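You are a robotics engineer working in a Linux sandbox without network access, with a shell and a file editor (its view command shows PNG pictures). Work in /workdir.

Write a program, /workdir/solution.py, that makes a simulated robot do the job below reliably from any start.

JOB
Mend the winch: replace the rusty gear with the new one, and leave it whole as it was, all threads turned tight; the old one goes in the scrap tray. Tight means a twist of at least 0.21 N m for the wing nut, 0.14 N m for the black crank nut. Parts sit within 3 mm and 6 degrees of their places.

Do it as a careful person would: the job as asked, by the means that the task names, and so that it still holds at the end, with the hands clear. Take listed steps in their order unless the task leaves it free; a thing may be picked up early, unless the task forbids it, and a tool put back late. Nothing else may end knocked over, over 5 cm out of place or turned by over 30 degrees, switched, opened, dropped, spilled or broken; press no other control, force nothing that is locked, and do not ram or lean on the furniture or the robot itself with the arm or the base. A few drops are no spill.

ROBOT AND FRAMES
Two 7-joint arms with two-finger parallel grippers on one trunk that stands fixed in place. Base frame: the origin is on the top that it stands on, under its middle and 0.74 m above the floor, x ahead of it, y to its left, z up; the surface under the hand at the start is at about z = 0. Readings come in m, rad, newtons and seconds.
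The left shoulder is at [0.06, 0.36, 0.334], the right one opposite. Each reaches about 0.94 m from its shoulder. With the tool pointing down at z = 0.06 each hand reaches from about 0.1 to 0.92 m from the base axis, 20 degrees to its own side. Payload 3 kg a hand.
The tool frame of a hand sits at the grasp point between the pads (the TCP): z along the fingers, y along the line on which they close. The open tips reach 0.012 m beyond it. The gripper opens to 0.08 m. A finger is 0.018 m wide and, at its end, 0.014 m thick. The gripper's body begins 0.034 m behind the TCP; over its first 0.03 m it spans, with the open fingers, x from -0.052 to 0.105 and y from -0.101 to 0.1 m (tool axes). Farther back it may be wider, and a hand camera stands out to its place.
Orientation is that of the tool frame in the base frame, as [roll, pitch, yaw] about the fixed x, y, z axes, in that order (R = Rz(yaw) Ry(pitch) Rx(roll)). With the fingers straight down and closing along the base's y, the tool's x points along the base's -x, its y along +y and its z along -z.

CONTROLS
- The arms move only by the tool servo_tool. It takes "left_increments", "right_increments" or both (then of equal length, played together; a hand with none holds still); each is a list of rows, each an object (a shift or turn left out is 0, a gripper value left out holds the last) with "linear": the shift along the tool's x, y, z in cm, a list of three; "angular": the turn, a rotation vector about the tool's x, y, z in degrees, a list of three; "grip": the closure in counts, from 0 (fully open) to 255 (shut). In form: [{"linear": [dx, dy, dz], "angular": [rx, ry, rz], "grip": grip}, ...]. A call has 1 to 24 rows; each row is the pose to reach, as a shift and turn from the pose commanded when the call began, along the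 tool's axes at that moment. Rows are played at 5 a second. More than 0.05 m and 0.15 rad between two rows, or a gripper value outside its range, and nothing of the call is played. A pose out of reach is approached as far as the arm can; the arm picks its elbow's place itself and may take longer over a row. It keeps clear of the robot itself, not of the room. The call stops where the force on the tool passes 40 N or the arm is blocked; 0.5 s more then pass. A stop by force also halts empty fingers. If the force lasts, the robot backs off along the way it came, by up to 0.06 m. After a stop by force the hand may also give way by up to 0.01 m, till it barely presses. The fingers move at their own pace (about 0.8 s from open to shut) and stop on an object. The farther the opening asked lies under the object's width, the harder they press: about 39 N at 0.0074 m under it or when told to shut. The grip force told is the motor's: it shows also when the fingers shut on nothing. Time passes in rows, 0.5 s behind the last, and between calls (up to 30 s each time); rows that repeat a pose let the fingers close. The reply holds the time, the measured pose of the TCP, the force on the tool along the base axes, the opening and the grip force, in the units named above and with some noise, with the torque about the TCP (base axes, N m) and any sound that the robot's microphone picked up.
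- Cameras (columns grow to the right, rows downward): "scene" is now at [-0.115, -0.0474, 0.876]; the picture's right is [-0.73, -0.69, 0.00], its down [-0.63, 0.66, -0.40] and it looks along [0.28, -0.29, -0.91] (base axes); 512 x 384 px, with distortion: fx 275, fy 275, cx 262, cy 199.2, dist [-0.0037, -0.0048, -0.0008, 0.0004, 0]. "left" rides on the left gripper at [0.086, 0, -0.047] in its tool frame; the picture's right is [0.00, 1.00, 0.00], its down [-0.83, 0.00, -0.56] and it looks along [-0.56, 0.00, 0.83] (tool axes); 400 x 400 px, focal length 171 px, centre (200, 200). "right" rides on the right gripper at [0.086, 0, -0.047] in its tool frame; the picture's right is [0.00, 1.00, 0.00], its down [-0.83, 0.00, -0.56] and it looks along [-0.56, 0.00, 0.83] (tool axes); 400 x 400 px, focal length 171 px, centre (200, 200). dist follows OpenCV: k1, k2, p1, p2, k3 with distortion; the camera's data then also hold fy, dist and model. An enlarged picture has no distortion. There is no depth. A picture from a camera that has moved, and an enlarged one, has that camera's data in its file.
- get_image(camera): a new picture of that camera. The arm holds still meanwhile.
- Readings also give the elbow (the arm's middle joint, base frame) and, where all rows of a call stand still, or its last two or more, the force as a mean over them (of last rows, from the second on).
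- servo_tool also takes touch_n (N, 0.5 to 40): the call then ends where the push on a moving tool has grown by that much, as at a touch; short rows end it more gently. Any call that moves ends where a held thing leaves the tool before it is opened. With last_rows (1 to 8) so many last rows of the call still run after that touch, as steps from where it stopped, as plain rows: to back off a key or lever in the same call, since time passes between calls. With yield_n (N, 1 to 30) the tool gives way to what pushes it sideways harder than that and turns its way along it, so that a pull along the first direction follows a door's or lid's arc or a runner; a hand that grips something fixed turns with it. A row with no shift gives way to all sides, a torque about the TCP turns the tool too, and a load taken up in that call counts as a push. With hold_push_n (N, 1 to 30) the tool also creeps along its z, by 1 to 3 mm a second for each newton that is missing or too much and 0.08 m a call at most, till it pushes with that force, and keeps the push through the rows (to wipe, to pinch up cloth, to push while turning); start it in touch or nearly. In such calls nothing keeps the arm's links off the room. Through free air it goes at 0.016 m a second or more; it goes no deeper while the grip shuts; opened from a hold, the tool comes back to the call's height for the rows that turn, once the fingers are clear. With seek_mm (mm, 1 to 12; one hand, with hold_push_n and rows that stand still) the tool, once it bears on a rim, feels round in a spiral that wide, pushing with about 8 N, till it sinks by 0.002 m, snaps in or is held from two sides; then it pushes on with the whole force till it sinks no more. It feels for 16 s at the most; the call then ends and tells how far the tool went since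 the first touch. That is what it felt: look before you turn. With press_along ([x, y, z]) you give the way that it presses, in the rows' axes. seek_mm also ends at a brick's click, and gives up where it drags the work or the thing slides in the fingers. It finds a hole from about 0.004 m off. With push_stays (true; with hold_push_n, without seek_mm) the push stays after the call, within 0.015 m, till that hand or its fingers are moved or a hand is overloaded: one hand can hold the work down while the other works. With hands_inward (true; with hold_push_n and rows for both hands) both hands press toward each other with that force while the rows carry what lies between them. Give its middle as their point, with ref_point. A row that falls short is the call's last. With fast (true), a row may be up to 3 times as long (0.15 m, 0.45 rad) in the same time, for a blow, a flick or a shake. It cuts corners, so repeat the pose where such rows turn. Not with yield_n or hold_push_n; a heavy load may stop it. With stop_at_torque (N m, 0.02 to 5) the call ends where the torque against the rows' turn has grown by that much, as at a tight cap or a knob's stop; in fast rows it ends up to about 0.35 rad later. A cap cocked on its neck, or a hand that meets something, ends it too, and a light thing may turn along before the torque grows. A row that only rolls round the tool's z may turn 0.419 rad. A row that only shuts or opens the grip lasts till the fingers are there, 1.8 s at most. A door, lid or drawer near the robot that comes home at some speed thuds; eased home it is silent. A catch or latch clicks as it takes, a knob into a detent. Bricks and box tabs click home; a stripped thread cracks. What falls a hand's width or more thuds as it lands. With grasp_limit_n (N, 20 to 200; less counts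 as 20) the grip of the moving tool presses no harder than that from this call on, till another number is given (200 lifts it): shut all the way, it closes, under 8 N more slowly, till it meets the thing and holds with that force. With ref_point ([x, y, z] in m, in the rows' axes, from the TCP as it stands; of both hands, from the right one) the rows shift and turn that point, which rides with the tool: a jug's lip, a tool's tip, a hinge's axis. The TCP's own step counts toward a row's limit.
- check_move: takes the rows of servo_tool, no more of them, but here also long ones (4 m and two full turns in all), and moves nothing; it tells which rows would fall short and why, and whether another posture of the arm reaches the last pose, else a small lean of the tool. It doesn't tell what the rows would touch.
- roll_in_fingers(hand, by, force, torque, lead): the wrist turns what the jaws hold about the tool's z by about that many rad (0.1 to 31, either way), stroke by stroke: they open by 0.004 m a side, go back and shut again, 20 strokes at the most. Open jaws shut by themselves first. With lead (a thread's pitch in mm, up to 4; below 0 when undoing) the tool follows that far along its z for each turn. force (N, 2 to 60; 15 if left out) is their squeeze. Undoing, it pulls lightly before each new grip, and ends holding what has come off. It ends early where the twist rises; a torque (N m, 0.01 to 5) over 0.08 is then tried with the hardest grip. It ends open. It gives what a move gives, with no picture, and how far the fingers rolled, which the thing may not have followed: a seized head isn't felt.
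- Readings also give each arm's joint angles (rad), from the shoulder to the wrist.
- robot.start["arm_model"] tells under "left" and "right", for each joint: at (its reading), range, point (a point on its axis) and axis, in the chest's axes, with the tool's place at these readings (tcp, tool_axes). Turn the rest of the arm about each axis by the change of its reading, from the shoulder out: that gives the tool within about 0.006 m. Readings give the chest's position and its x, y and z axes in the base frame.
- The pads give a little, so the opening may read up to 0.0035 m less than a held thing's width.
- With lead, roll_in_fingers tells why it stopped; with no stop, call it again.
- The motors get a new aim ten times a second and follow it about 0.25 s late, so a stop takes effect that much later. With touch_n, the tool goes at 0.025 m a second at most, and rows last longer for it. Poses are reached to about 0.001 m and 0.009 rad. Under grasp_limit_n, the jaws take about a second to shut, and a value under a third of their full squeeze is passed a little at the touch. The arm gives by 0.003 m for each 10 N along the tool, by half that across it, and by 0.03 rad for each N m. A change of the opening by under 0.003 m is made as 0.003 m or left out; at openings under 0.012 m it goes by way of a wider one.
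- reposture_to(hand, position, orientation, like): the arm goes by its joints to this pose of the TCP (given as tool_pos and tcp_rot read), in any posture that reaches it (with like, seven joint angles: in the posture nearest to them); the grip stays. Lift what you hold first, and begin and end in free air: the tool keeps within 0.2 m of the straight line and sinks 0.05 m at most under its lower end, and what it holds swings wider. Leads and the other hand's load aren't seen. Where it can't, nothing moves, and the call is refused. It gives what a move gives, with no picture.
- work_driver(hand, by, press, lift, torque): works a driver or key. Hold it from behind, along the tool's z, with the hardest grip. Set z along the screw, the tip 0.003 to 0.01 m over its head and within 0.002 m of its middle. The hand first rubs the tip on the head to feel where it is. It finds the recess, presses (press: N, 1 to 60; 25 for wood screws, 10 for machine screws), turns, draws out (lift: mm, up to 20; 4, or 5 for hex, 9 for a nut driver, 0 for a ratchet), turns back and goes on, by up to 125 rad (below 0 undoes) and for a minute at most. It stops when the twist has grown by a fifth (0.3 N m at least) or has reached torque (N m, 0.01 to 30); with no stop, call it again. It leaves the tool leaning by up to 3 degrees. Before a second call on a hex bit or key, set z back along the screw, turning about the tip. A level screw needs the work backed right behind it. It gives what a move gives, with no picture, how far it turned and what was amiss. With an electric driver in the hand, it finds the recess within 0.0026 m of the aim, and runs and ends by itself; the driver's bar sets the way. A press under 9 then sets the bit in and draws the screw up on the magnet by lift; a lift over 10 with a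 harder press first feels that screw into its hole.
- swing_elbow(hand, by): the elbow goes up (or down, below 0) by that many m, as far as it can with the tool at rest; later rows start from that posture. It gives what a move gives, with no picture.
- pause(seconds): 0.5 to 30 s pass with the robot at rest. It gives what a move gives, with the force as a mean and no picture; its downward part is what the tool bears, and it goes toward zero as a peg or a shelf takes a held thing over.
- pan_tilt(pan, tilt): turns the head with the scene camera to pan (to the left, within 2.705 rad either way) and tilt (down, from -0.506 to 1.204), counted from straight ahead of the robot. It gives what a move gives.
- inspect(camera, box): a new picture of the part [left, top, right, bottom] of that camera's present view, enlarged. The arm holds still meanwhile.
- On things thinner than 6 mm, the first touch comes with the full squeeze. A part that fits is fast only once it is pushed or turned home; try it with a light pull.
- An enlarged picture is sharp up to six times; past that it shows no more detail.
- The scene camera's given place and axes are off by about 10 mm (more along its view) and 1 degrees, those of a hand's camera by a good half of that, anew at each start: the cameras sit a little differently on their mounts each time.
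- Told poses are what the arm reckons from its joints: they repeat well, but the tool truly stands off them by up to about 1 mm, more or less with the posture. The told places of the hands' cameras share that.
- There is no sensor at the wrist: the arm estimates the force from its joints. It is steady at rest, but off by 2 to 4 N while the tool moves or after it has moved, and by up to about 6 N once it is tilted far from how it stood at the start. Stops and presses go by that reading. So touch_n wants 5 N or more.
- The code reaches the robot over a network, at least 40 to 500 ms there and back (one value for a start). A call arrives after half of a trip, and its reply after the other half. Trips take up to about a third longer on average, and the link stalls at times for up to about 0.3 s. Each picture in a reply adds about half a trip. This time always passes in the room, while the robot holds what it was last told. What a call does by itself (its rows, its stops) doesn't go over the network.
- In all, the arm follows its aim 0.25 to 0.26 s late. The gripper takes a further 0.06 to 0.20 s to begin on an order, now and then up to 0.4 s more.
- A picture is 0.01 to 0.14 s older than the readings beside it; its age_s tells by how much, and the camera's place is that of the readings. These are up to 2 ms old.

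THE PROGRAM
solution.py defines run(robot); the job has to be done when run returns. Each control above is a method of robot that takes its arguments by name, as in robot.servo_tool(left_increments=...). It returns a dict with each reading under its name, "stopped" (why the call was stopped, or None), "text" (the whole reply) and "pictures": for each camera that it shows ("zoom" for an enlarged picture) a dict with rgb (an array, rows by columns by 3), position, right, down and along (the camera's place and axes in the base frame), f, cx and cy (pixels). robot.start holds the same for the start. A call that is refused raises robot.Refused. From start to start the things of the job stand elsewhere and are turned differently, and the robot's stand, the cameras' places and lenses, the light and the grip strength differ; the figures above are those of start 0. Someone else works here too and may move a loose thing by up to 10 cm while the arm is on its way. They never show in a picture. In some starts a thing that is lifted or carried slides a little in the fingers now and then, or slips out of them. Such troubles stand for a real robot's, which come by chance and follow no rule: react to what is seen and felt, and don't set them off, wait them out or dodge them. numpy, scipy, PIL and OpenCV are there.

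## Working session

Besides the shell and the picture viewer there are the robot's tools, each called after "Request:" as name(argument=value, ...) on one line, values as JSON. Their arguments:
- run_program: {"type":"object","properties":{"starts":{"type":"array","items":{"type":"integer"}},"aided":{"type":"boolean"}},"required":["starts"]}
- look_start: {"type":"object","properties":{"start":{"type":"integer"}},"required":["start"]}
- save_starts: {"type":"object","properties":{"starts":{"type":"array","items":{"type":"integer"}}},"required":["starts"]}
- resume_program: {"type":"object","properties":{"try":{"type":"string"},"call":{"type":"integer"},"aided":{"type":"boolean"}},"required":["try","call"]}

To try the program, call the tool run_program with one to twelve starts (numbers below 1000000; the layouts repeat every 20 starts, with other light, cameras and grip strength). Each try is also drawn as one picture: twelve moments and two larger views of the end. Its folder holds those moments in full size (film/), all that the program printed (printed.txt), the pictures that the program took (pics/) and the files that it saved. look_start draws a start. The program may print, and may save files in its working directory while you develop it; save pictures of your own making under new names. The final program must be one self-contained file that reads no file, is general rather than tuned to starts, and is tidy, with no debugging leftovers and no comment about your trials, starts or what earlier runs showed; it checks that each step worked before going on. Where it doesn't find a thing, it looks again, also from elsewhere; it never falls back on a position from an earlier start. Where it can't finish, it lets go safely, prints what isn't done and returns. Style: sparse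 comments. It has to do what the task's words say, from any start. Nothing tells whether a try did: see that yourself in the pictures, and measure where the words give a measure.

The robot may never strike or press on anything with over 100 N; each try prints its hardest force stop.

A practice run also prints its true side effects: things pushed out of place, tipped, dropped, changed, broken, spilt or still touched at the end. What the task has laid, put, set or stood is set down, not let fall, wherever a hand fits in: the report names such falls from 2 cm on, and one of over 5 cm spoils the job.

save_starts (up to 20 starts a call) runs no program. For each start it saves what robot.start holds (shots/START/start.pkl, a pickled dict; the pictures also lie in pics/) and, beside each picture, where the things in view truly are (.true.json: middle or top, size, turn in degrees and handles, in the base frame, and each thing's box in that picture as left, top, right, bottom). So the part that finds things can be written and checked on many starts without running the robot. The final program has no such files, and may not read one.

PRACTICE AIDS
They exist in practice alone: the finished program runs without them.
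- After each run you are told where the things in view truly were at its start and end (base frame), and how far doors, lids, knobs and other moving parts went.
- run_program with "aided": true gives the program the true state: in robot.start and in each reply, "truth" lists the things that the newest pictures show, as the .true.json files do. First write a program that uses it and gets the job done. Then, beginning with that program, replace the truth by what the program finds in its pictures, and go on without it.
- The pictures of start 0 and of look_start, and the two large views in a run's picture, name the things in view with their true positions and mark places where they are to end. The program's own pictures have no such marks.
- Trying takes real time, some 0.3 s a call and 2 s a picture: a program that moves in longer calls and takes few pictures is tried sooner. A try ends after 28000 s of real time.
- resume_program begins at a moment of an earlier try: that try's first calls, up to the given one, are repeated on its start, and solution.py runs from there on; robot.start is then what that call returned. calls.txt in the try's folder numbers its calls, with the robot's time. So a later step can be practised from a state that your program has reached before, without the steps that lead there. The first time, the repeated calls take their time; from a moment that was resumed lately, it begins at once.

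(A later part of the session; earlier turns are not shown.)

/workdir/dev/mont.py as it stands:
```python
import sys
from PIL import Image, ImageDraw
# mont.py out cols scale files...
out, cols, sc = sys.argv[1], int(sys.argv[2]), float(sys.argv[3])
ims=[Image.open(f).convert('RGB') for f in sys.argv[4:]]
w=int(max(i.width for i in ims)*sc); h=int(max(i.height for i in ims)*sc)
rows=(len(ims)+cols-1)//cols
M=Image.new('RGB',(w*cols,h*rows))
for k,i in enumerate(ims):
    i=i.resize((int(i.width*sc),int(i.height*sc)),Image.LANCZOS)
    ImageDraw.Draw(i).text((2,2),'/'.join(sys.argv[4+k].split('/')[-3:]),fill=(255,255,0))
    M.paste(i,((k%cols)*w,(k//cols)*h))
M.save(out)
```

Request:
run_program(starts=[492,493,494,495,496,497,498,499,503,505,507,518])

```text
start 492: the program ran to its end; ended at 1328 s after 684 calls; force stops 0; side effects: none; picture: runs/108_start492/film.png
truly, at the start (base frame, m): winch frame middle [0.239, 0.015, 0.055], turned -75.0 degrees; new gear middle [0.397, -0.225, 0.044], turned 94.0 degrees; winch cover plate middle [0.239, 0.015, 0.06], turned -75.0 degrees; winch crank middle [0.281, -0.004, 0.106], turned -75.0 degrees; wing nut middle [0.22, 0.088, 0.067], turned -75.0 degrees; wing nut middle [0.259, -0.059, 0.067], turned -75.0 degrees; black crank nut middle [0.247, -0.013, 0.108], turned -75.0 degrees; winch scrap top [0.342, -0.468, 0.004], turned -58.0 degrees; leaflet middle [0.59, -0.086, 0.133], turned -98.0 degrees; oil can middle [0.63, 0.28, 0.093], turned -75.0 degrees; scrap tray middle [0.342, -0.468, 0.018], turned -58.0 degrees; wire brush middle [0.62, -0.62, 0.02], turned -98.0 degrees
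truly, at the end (base frame, m): winch frame middle [0.237, 0.012, 0.055], turned -74.0 degrees; new gear middle [0.244, -0.015, 0.056], turned 107.0 degrees; winch cover plate middle [0.237, 0.012, 0.06], turned -74.0 degrees; winch crank middle [0.278, -0.005, 0.106], turned -73.0 degrees; wing nut middle [0.216, 0.085, 0.067], turned -11.0 degrees; wing nut middle [0.257, -0.061, 0.067], turned -21.0 degrees; black crank nut middle [0.245, -0.016, 0.108], turned -69.0 degrees; rusty gear middle [0.355, -0.46, 0.048], turned -177.0 degrees; winch scrap top [0.342, -0.468, 0.004], turned -58.0 degrees; scrap tray middle [0.342, -0.468, 0.018], turned -58.0 degrees; oil can middle [0.63, 0.28, 0.093], turned -75.0 degrees; wire brush middle [0.62, -0.62, 0.02], turned -98.0 degrees
Trying again: the fingers missed the wing nut
The wing nut is tight: 0.67 N m.
The wing nut is tight: 0.48 N m.
The black nut is tight: 0.59 N m.
The winch is mended.

start 493: the program ran to its end; ended at 1521 s after 707 calls; force stops 0; side effects: none; picture: runs/108_start493/film.png
truly, at the start (base frame, m): winch frame middle [0.213, 0.085, 0.055], turned -80.0 degrees; new gear middle [0.339, 0.052, 0.044], turned -90.0 degrees; winch cover plate middle [0.213, 0.085, 0.06], turned -80.0 degrees; winch crank middle [0.253, 0.062, 0.106], turned -80.0 degrees; wing nut middle [0.226, 0.01, 0.067], turned -80.0 degrees; black crank nut middle [0.218, 0.056, 0.108], turned -80.0 degrees; winch scrap top [0.262, -0.136, 0.004], turned 72.0 degrees; oil can middle [0.63, 0.58, 0.093], turned -75.0 degrees; leaflet middle [0.501, 0.188, 0.133], turned -89.0 degrees; wire brush middle [0.62, -0.32, 0.02], turned -98.0 degrees; scrap tray middle [0.262, -0.136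, 0.018], turned 72.0 degrees
truly, at the end (base frame, m): winch frame middle [0.209, 0.071, 0.055], turned -81.0 degrees; new gear middle [0.213, 0.043, 0.056], turned -80.0 degrees; winch cover plate middle [0.209, 0.072, 0.06], turned -81.0 degrees; winch crank middle [0.248, 0.049, 0.106], turned -81.0 degrees; wing nut middle [0.22, -0.004, 0.067], turned -11.0 degrees; black crank nut middle [0.213, 0.043, 0.108], turned -63.0 degrees; rusty gear middle [0.268, -0.115, 0.048], turned -108.0 degrees; winch scrap top [0.262, -0.136, 0.004], turned 72.0 degrees; wire brush middle [0.62, -0.32, 0.02], turned -98.0 degrees; oil can middle [0.63, 0.58, 0.093], turned -75.0 degrees; scrap tray middle [0.262, -0.136, 0.018], turned 72.0 degrees
The wing nut is tight: 0.67 N m.
The wing nut is tight: 0.65 N m.
The black nut is tight: 0.59 N m.
The winch is mended.

start 494: the program ran to its end; ended at 1610 s after 763 calls; force stops 0; side effects: none; picture: runs/108_start494/film.png
truly, at the start (base frame, m): winch frame middle [0.28, 0.259, 0.055], turned -96.0 degrees; new gear middle [0.279, 0.032, 0.044], turned -66.0 degrees; winch cover plate middle [0.28, 0.259, 0.06], turned -96.0 degrees; winch crank middle [0.312, 0.226, 0.106], turned -96.0 degrees; wing nut middle [0.288, 0.335, 0.067], turned -96.0 degrees; black crank nut middle [0.277, 0.23, 0.108], turned -96.0 degrees; rusty gear middle [0.277, 0.23, 0.056], turned -96.0 degrees; winch scrap top [0.246, -0.18, 0.004], turned -118.0 degrees; leaflet middle [0.545, 0.157, 0.133], turned -99.0 degrees; oil can middle [0.63, 0.58, 0.093], turned -75.0 degrees
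truly, at the end (base frame, m): winch frame middle [0.291, 0.257, 0.055], turned -100.0 degrees; new gear middle [0.286, 0.229, 0.056], turned -41.0 degrees; winch cover plate middle [0.291, 0.257, 0.06], turned -99.0 degrees; winch crank middle [0.321, 0.221, 0.106], turned -102.0 degrees; wing nut middle [0.304, 0.332, 0.067], turned -30.0 degrees; wing nut middle [0.279, 0.182, 0.067], turned -40.0 degrees; black crank nut middle [0.286, 0.228, 0.108], turned -78.0 degrees; rusty gear middle [0.27, -0.167, 0.048], turned -118.0 degrees; winch scrap top [0.246, -0.18, 0.004], turned -118.0 degrees; wire brush middle [0.62, -0.32, 0.02], turned -98.0 degrees; scrap tray middle [0.246, -0.18, 0.018], turned -118.0 degrees; oil can middle [0.63, 0.58, 0.093], turned -75.0 degrees
The wing nut is tight: 0.52 N m.
The wing nut is tight: 0.45 N m.
The black nut is tight: 0.62 N m.
The winch is mended.

start 495: the program ran to its end; ended at 1344 s after 704 calls; force stops 0; side effects: none; picture: runs/108_start495/film.png
truly, at the start (base frame, m): winch frame middle [0.249, -0.122, 0.055], turned -87.0 degrees; new gear middle [0.415, -0.196, 0.044], turned 175.0 degrees; winch cover plate middle [0.249, -0.122, 0.06], turned -87.0 degrees; winch crank middle [0.286, -0.149, 0.106], turned -87.0 degrees; wing nut middle [0.245, -0.046, 0.067], turned -87.0 degrees; black crank nut middle [0.251, -0.151, 0.108], turned -87.0 degrees; winch scrap top [0.291, -0.532, 0.004], turned -129.0 degrees; leaflet middle [0.608, -0.185, 0.133], turned -90.0 degrees; scrap tray middle [0.291, -0.532, 0.018], turned -129.0 degrees; wire brush middle [0.62, -0.67, 0.02], turned -98.0 degrees; oil can middle [0.63, 0.23, 0.093], turned -75.0 degrees
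truly, at the end (base frame, m): winch frame middle [0.249, -0.122, 0.055], turned -86.0 degrees; new gear middle [0.251, -0.15, 0.056], turned 155.0 degrees; winch cover plate middle [0.25, -0.122, 0.06], turned -86.0 degrees; winch crank middle [0.286, -0.148, 0.106], turned -86.0 degrees; wing nut middle [0.245, -0.046, 0.067], turned -62.0 degrees; wing nut middle [0.254, -0.198, 0.067], turned -67.0 degrees; black crank nut middle [0.251, -0.151, 0.108], turned -84.0 degrees; rusty gear middle [0.303, -0.542, 0.048], turned -130.0 degrees; winch scrap top [0.291, -0.533, 0.004], turned -129.0 degrees; scrap tray middle [0.291, -0.533, 0.018], turned -129.0 degrees; oil can middle [0.63, 0.23, 0.093], turned -75.0 degrees; wire brush middle [0.62, -0.67, 0.02], turned -98.0 degrees
The wing nut is tight: 0.74 N m.
The wing nut is tight: 0.49 N m.
The black nut is tight: 0.45 N m.
The winch is mended.

start 496: the program ran to its end; ended at 1341 s after 740 calls; force stops 0; side effects: none; picture: runs/108_start496/film.png
truly, at the start (base frame, m): winch frame middle [0.305, 0.074, 0.055], turned -118.0 degrees; new gear middle [0.255, -0.175, 0.044], turned -40.0 degrees; winch cover plate middle [0.305, 0.074, 0.06], turned -118.0 degrees; winch crank middle [0.323, 0.032, 0.106], turned -118.0 degrees; wing nut middle [0.34, 0.141, 0.067], turned -118.0 degrees; wing nut middle [0.27, 0.007, 0.067], turned -118.0 degrees; black crank nut middle [0.292, 0.048, 0.108], turned -118.0 degrees; winch scrap top [0.112, -0.153, 0.004], turned -169.0 degrees; leaflet middle [0.589, -0.09, 0.133], turned -81.0 degrees; oil can middle [0.63, 0.38, 0.093], turned -75.0 degrees; wire brush middle [0.62, -0.52, 0.02], turned -98.0 degrees
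truly, at the end (base frame, m): winch frame middle [0.303, 0.075, 0.055], turned -118.0 degrees; new gear middle [0.289, 0.049, 0.056], turned 3.0 degrees; winch cover plate middle [0.303, 0.075, 0.06], turned -118.0 degrees; winch crank middle [0.321, 0.033, 0.106], turned -118.0 degrees; wing nut middle [0.338, 0.142, 0.067], turned -33.0 degrees; wing nut middle [0.268, 0.007, 0.067], turned -51.0 degrees; black crank nut middle [0.29, 0.049, 0.108], turned 26.0 degrees; rusty gear middle [0.134, -0.149, 0.048], turned -168.0 degrees; winch scrap top [0.112, -0.153, 0.004], turned -169.0 degrees; oil can middle [0.63, 0.38, 0.093], turned -75.0 degrees; wire brush middle [0.62, -0.52, 0.02], turned -98.0 degrees
The wing nut is tight: 0.48 N m.
The wing nut is tight: 0.55 N m.
The black nut is tight: 0.61 N m.
The winch is mended.

start 497: the program ran to its end; ended at 1552 s after 761 calls; force stops 0; side effects: none; picture: runs/108_start497/film.png
truly, at the start (base frame, m): winch frame middle [0.297, 0.178, 0.055], turned -73.0 degrees; new gear middle [0.429, -0.031, 0.044], turned 134.0 degrees; winch cover plate middle [0.297, 0.178, 0.06], turned -73.0 degrees; winch crank middle [0.339, 0.161, 0.106], turned -73.0 degrees; wing nut middle [0.274, 0.251, 0.067], turned -73.0 degrees; wing nut middle [0.319, 0.106, 0.067], turned -73.0 degrees; black crank nut middle [0.305, 0.151, 0.108], turned -73.0 degrees; rusty gear middle [0.305, 0.151, 0.056], turned -73.0 degrees; winch scrap top [0.194, -0.086, 0.004], turned -137.0 degrees; leaflet middle [0.585, 0.08, 0.133], turned -86.0 degrees; oil can middle [0.63, 0.48, 0.093], turned -75.0 degrees
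truly, at the end (base frame, m): winch frame middle [0.296, 0.177, 0.055], turned -74.0 degrees; new gear middle [0.303, 0.149, 0.056], turned 167.0 degrees; winch cover plate middle [0.295, 0.177, 0.06], turned -74.0 degrees; winch crank middle [0.337, 0.159, 0.106], turned -75.0 degrees; wing nut middle [0.275, 0.25, 0.068], turned 11.0 degrees; wing nut middle [0.317, 0.104, 0.067], turned -31.0 degrees; black crank nut middle [0.304, 0.149, 0.108], turned -71.0 degrees; rusty gear middle [0.21, -0.071, 0.048], turned -46.0 degrees; winch scrap top [0.194, -0.086, 0.004], turned -137.0 degrees; wire brush middle [0.62, -0.42, 0.02], turned -98.0 degrees
Trying again: the cover plate slipped out of the fingers
The wing nut is tight: 0.44 N m.
The wing nut is tight: 0.50 N m.
The black nut is tight: 0.73 N m.
The winch is mended.

start 498: the program ran to its end; ended at 1838 s after 967 calls; force stops 0; side effects: none; picture: runs/108_start498/film.png
truly, at the start (base frame, m): winch frame middle [0.121, -0.142, 0.055], turned -10.0 degrees; new gear middle [0.236, -0.359, 0.044], turned 143.0 degrees; winch cover plate middle [0.121, -0.142, 0.06], turned -10.0 degrees; winch crank middle [0.156, -0.113, 0.106], turned -10.0 degrees; wing nut middle [0.047, -0.128, 0.067], turned -10.0 degrees; wing nut middle [0.196, -0.156, 0.067], turned -10.0 degrees; black crank nut middle [0.15, -0.147, 0.108], turned -10.0 degrees; leaflet middle [0.413, -0.246, 0.133], turned -95.0 degrees; oil can middle [0.48, 0.13, 0.093], turned -75.0 degrees; scrap tray middle [0.181, -0.545, 0.018], turned -83.0 degrees
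truly, at the end (base frame, m): winch frame middle [0.125, -0.142, 0.055], turned -8.0 degrees; new gear middle [0.153, -0.146, 0.056], turned -129.0 degrees; winch cover plate middle [0.125, -0.142, 0.06], turned -8.0 degrees; winch crank middle [0.159, -0.111, 0.106], turned -10.0 degrees; wing nut middle [0.049, -0.132, 0.067], turned 105.0 degrees; wing nut middle [0.2, -0.152, 0.067], turned 100.0 degrees; black crank nut middle [0.153, -0.146, 0.108], turned -2.0 degrees; rusty gear middle [0.182, -0.546, 0.048], turned 127.0 degrees; winch scrap top [0.181, -0.545, 0.004], turned -83.0 degrees; scrap tray middle [0.181, -0.545, 0.018], turned -83.0 degrees; wire brush middle [0.47, -0.77, 0.02], turned -98.0 degrees; oil can middle [0.48, 0.13, 0.093], turned -75.0 degrees
The wing nut is tight: 0.76 N m.
The wing nut is tight: 0.61 N m.
The black nut is tight: 0.57 N m.
The winch is mended.

start 499: the program ran to its end; ended at 1450 s after 774 calls; force stops 0; side effects: none; picture: runs/108_start499/film.png
truly, at the start (base frame, m): winch frame middle [0.207, -0.067, 0.055], turned -148.0 degrees; new gear middle [0.327, -0.199, 0.044], turned -50.0 degrees; winch cover plate middle [0.207, -0.067, 0.06], turned -148.0 degrees; winch crank middle [0.201, -0.113, 0.106], turned -148.0 degrees; wing nut middle [0.271, -0.027, 0.067], turned -148.0 degrees; wing nut middle [0.142, -0.108, 0.067], turned -148.0 degrees; black crank nut middle [0.182, -0.083, 0.108], turned -148.0 degrees; winch scrap top [0.279, -0.416, 0.004], turned -48.0 degrees; scrap tray middle [0.279, -0.416, 0.018], turned -48.0 degrees; oil can middle [0.58, 0.18, 0.093], turned -75.0 degrees; leaflet middle [0.532, -0.236, 0.133], turned -94.0 degrees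; wire brush middle [0.57, -0.72, 0.02], turned -98.0 degrees
truly, at the end (base frame, m): winch frame middle [0.225, -0.069, 0.055], turned -150.0 degrees; new gear middle [0.2, -0.083, 0.056], turned -89.0 degrees; winch cover plate middle [0.225, -0.069, 0.06], turned -150.0 degrees; winch crank middle [0.217, -0.113, 0.106], turned -151.0 degrees; wing nut middle [0.291, -0.031, 0.067], turned -63.0 degrees; wing nut middle [0.158, -0.106, 0.067], turned -75.0 degrees; black crank nut middle [0.199, -0.083, 0.108], turned -142.0 degrees; rusty gear middle [0.306, -0.423, 0.048], turned 162.0 degrees; winch scrap top [0.279, -0.416, 0.004], turned -48.0 degrees; scrap tray middle [0.279, -0.416, 0.018], turned -48.0 degrees; oil can middle [0.58, 0.18, 0.093], turned -75.0 degrees; wire brush middle [0.57, -0.72, 0.02], turned -98.0 degrees
The wing nut is tight: 0.62 N m.
The wing nut is tight: 0.75 N m.
The black nut is tight: 0.56 N m.
The winch is mended.

start 503: the program ran to its end; ended at 1252 s after 637 calls; force stops 0; side effects: none; picture: runs/108_start503/film.png
truly, at the start (base frame, m): winch frame middle [0.294, 0.166, 0.055], turned -24.0 degrees; new gear middle [0.313, 0.014, 0.044], turned 132.0 degrees; winch cover plate middle [0.294, 0.166, 0.06], turned -24.0 degrees; winch crank middle [0.335, 0.187, 0.106], turned -24.0 degrees; wing nut middle [0.224, 0.196, 0.067], turned -24.0 degrees; wing nut middle [0.364, 0.136, 0.067], turned -24.0 degrees; black crank nut middle [0.321, 0.154, 0.108], turned -24.0 degrees; rusty gear middle [0.321, 0.155, 0.056], turned -24.0 degrees; winch scrap top [0.23, -0.154, 0.004], turned -162.0 degrees; leaflet middle [0.599, 0.17, 0.133], turned -84.0 degrees; oil can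 middle [0.63, 0.58, 0.093], turned -75.0 degrees; scrap tray middle [0.23, -0.154, 0.018], turned -162.0 degrees
truly, at the end (base frame, m): winch frame middle [0.316, 0.151, 0.055], turned -24.0 degrees; new gear middle [0.342, 0.139, 0.056], turned 155.0 degrees; winch cover plate middle [0.316, 0.151, 0.06], turned -24.0 degrees; winch crank middle [0.357, 0.171, 0.106], turned -26.0 degrees; wing nut middle [0.246, 0.182, 0.067], turned -8.0 degrees; wing nut middle [0.385, 0.12, 0.067], turned -15.0 degrees; black crank nut middle [0.342, 0.14, 0.108], turned -8.0 degrees; rusty gear middle [0.246, -0.132, 0.048], turned -42.0 degrees; winch scrap top [0.23, -0.154, 0.004], turned -162.0 degrees; wire brush middle [0.62, -0.32, 0.02], turned -98.0 degrees; oil can middle [0.63, 0.58, 0.093], turned -75.0 degrees; scrap tray middle [0.23, -0.154, 0.018], turned -162.0 degrees
The wing nut is tight: 0.51 N m.
The wing nut is tight: 0.47 N m.
The black nut is tight: 0.76 N m.
The winch is mended.

start 505: the program ran to its end; ended at 970 s after 242 calls; force stops 0; side effects: none; picture: runs/108_start505/film.png
truly, at the start (base frame, m): winch frame middle [0.337, 0.196, 0.055], turned -95.0 degrees; new gear middle [0.358, 0.058, 0.044], turned 88.0 degrees; winch cover plate middle [0.337, 0.196, 0.06], turned -95.0 degrees; winch crank middle [0.37, 0.164, 0.106], turned -95.0 degrees; wing nut middle [0.343, 0.272, 0.067], turned -95.0 degrees; black crank nut middle [0.334, 0.167, 0.108], turned -95.0 degrees; rusty gear middle [0.335, 0.167, 0.056], turned -95.0 degrees; winch scrap top [0.291, -0.176, 0.004], turned -85.0 degrees; leaflet middle [0.557, 0.156, 0.133], turned -86.0 degrees; oil can middle [0.63, 0.58, 0.093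], turned -75.0 degrees
truly, at the end (base frame, m): winch frame middle [0.337, 0.196, 0.055], turned -95.0 degrees; new gear middle [0.358, 0.058, 0.044], turned 88.0 degrees; winch cover plate middle [0.337, 0.196, 0.06], turned -95.0 degrees; winch crank middle [0.373, 0.164, 0.112], turned -95.0 degrees; wing nut middle [0.343, 0.272, 0.067], turned -95.0 degrees; wing nut middle [0.331, 0.12, 0.067], turned -95.0 degrees; black crank nut middle [0.21, 0.08, 0.008], turned 40.0 degrees; rusty gear middle [0.334, 0.167, 0.056], turned -95.0 degrees; winch scrap top [0.291, -0.176, 0.004], turned -85.0 degrees; leaflet middle [0.557, 0.156, 0.133], turned -86.0 degrees; oil can middle [0.63, 0.58, 0.093], turned -75.0 degrees
Trying again: the crank slipped out of the fingers
Stopped: the crank is lost. Not done: take the crank off, take the wing nut off, take the wing nut off, take the cover plate off, scrap the rusty gear, fit the new gear, fit the cover plate, fit the wing nut, fit the wing nut, fit the crank, fit the black nut, put the winch back, clear the hands.

start 507: the program ran to its end; ended at 1467 s after 733 calls; force stops 0; side effects: none; picture: runs/108_start507/film.png
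truly, at the start (base frame, m): winch frame middle [0.324, 0.105, 0.055], turned -76.0 degrees; new gear middle [0.181, -0.246, 0.044], turned -129.0 degrees; winch cover plate middle [0.324, 0.105, 0.06], turned -76.0 degrees; winch crank middle [0.365, 0.085, 0.106], turned -76.0 degrees; wing nut middle [0.306, 0.179, 0.067], turned -76.0 degrees; black crank nut middle [0.331, 0.077, 0.108], turned -76.0 degrees; rusty gear middle [0.331, 0.077, 0.056], turned -76.0 degrees; winch scrap top [0.317, -0.123, 0.004], turned 164.0 degrees; leaflet middle [0.556, -0.039, 0.133], turned -83.0 degrees; oil can middle [0.63, 0.38, 0.093], turned -75.0 degrees; scrap tray middle [0.317, -0.123, 0.018], turned 164.0 degrees
truly, at the end (base frame, m): winch frame middle [0.323, 0.104, 0.055], turned -77.0 degrees; new gear middle [0.33, 0.076, 0.056], turned -75.0 degrees; winch cover plate middle [0.323, 0.104, 0.06], turned -78.0 degrees; winch crank middle [0.364, 0.085, 0.106], turned -76.0 degrees; wing nut middle [0.306, 0.179, 0.067], turned -13.0 degrees; wing nut middle [0.341, 0.03, 0.067], turned -26.0 degrees; black crank nut middle [0.33, 0.076, 0.108], turned -74.0 degrees; rusty gear middle [0.317, -0.122, 0.048], turned -136.0 degrees; winch scrap top [0.317, -0.123, 0.004], turned 164.0 degrees; oil can middle [0.63, 0.38, 0.093], turned -75.0 degrees; wire brush middle [0.62, -0.52, 0.02], turned -98.0 degrees
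The wing nut is tight: 0.44 N m.
The wing nut is tight: 0.51 N m.
The black nut is tight: 0.58 N m.
The winch is mended.

start 518: the program ran to its end; ended at 1891 s after 936 calls; force stops 0; side effects: none; picture: runs/108_start518/film.png
truly, at the start (base frame, m): winch frame middle [0.121, -0.142, 0.055], turned -10.0 degrees; new gear middle [0.236, -0.359, 0.044], turned 143.0 degrees; winch cover plate middle [0.121, -0.142, 0.06], turned -10.0 degrees; winch crank middle [0.156, -0.113, 0.106], turned -10.0 degrees; black crank nut middle [0.15, -0.148, 0.108], turned -10.0 degrees; oil can middle [0.48, 0.13, 0.093], turned -75.0 degrees; leaflet middle [0.413, -0.246, 0.133], turned -95.0 degrees; scrap tray middle [0.181, -0.546, 0.018], turned -83.0 degrees
truly, at the end (base frame, m): winch frame middle [0.126, -0.137, 0.055], turned -13.0 degrees; new gear middle [0.154, -0.144, 0.056], turned -14.0 degrees; winch cover plate middle [0.127, -0.136, 0.06], turned -13.0 degrees; winch crank middle [0.164, -0.11, 0.106], turned -16.0 degrees; wing nut middle [0.052, -0.119, 0.067], turned 102.0 degrees; wing nut middle [0.2, -0.155, 0.067], turned 104.0 degrees; black crank nut middle [0.154, -0.144, 0.108], turned -9.0 degrees; rusty gear middle [0.199, -0.566, 0.048], turned 97.0 degrees; winch scrap top [0.181, -0.546, 0.004], turned -83.0 degrees; scrap tray middle [0.181, -0.546, 0.018], turned -83.0 degrees; wire brush middle [0.47, -0.77, 0.02], turned -98.0 degrees; oil can middle [0.48, 0.13, 0.093], turned -75.0 degrees
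The wing nut is tight: 0.45 N m.
Trying again: the wing nut is not where it was
The wing nut is tight: 0.44 N m.
The black nut is tight: 0.43 N m.
The winch is mended.
```

```bash
cd /workdir && awk '{c=substr($4,1,1); if($4=="swing_elbow")c="e"; printf "%s", c; if (NR%100==0) print " " NR}' runs/108_start497/calls.txt; echo; cat dev/x_twist.py | head -40; python3 dev/mont.py /tmp/m.png 6 0.6 $(ls runs/108_start505/pics/*zoom.png | sort -t/ -k4 -n | sed -n '7,24p')
```

```text
sspgsssspgssesesepgssepgsssspgssesesepgessssepisspisssssespiesssssessepiesepispisspissssssssssssssss 100
ssssssssssssssscspisssspisspisssssssspisssspisspissssssssssssssssssssssssseessspisssssssssspisssssss 200
esssspisssspisspissssssssssssssssssssssssseesssepisssssssssspisssssssespisssspisspisspisssssssspisss 300
spisspissssspispisssspisspissssspispissssssspissssspisspissssssssesepipiesepiespisspisssssssepiespis 400
ssssspisspisspissssesepispissssssssssssssssssssssssssssspspsspspsspspsspspsspspsspspsssssspisspissss 500
sspispissssssssssssssssssssssssssssspspsspspsspspsspspsspspsspspsspspsspspsspspsspspsspspsspspesssss 600
spisspissssspispissssssssspicsspisspissssspispissssssssssssssssssssssssssssspspsspspsspspsspspsspsps 700
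spspsspspsspspsspspsspspsspspssssseessssepisspisssssspissssse

def run(robot):
    job = Job(_Proxy(robot))
    job.bench.bare[:] = True
    for arm in job.arms:
        arm.rise(HIGH)
        arm.move(arm.home, 0.01)
    for arm in job.arms:
        for q3, r, z in ((2.7, .62, .3), (2.2, .45, .3), (-1.9, .5, .3)):
            try:
                job.go(arm, arm.over(arm.around(.55, arm.sign * .9, .35)))
                T = arm.goal
                like = [.9 - q3, 0, q3, 2.0, 0, 1.13, -PI / 4]
                arm.read(job.robot.reposture_to(hand=arm.side, position=T[:3, 3].tolist(), like=like, orientation=Rotation.from_matrix(T[:3, :3]).as_euler('xyz').tolist()))
                arm.goal = arm.at
                arm.move(arm.over(arm.around(r, arm.sign * .9, z), 1.0), .01)
                log('== flipped', arm.joints)
                job.go(arm, arm.home, within=.01)
                log('== home', arm.joints)
            except Exception as e:
                log('EXC', repr(e))
```

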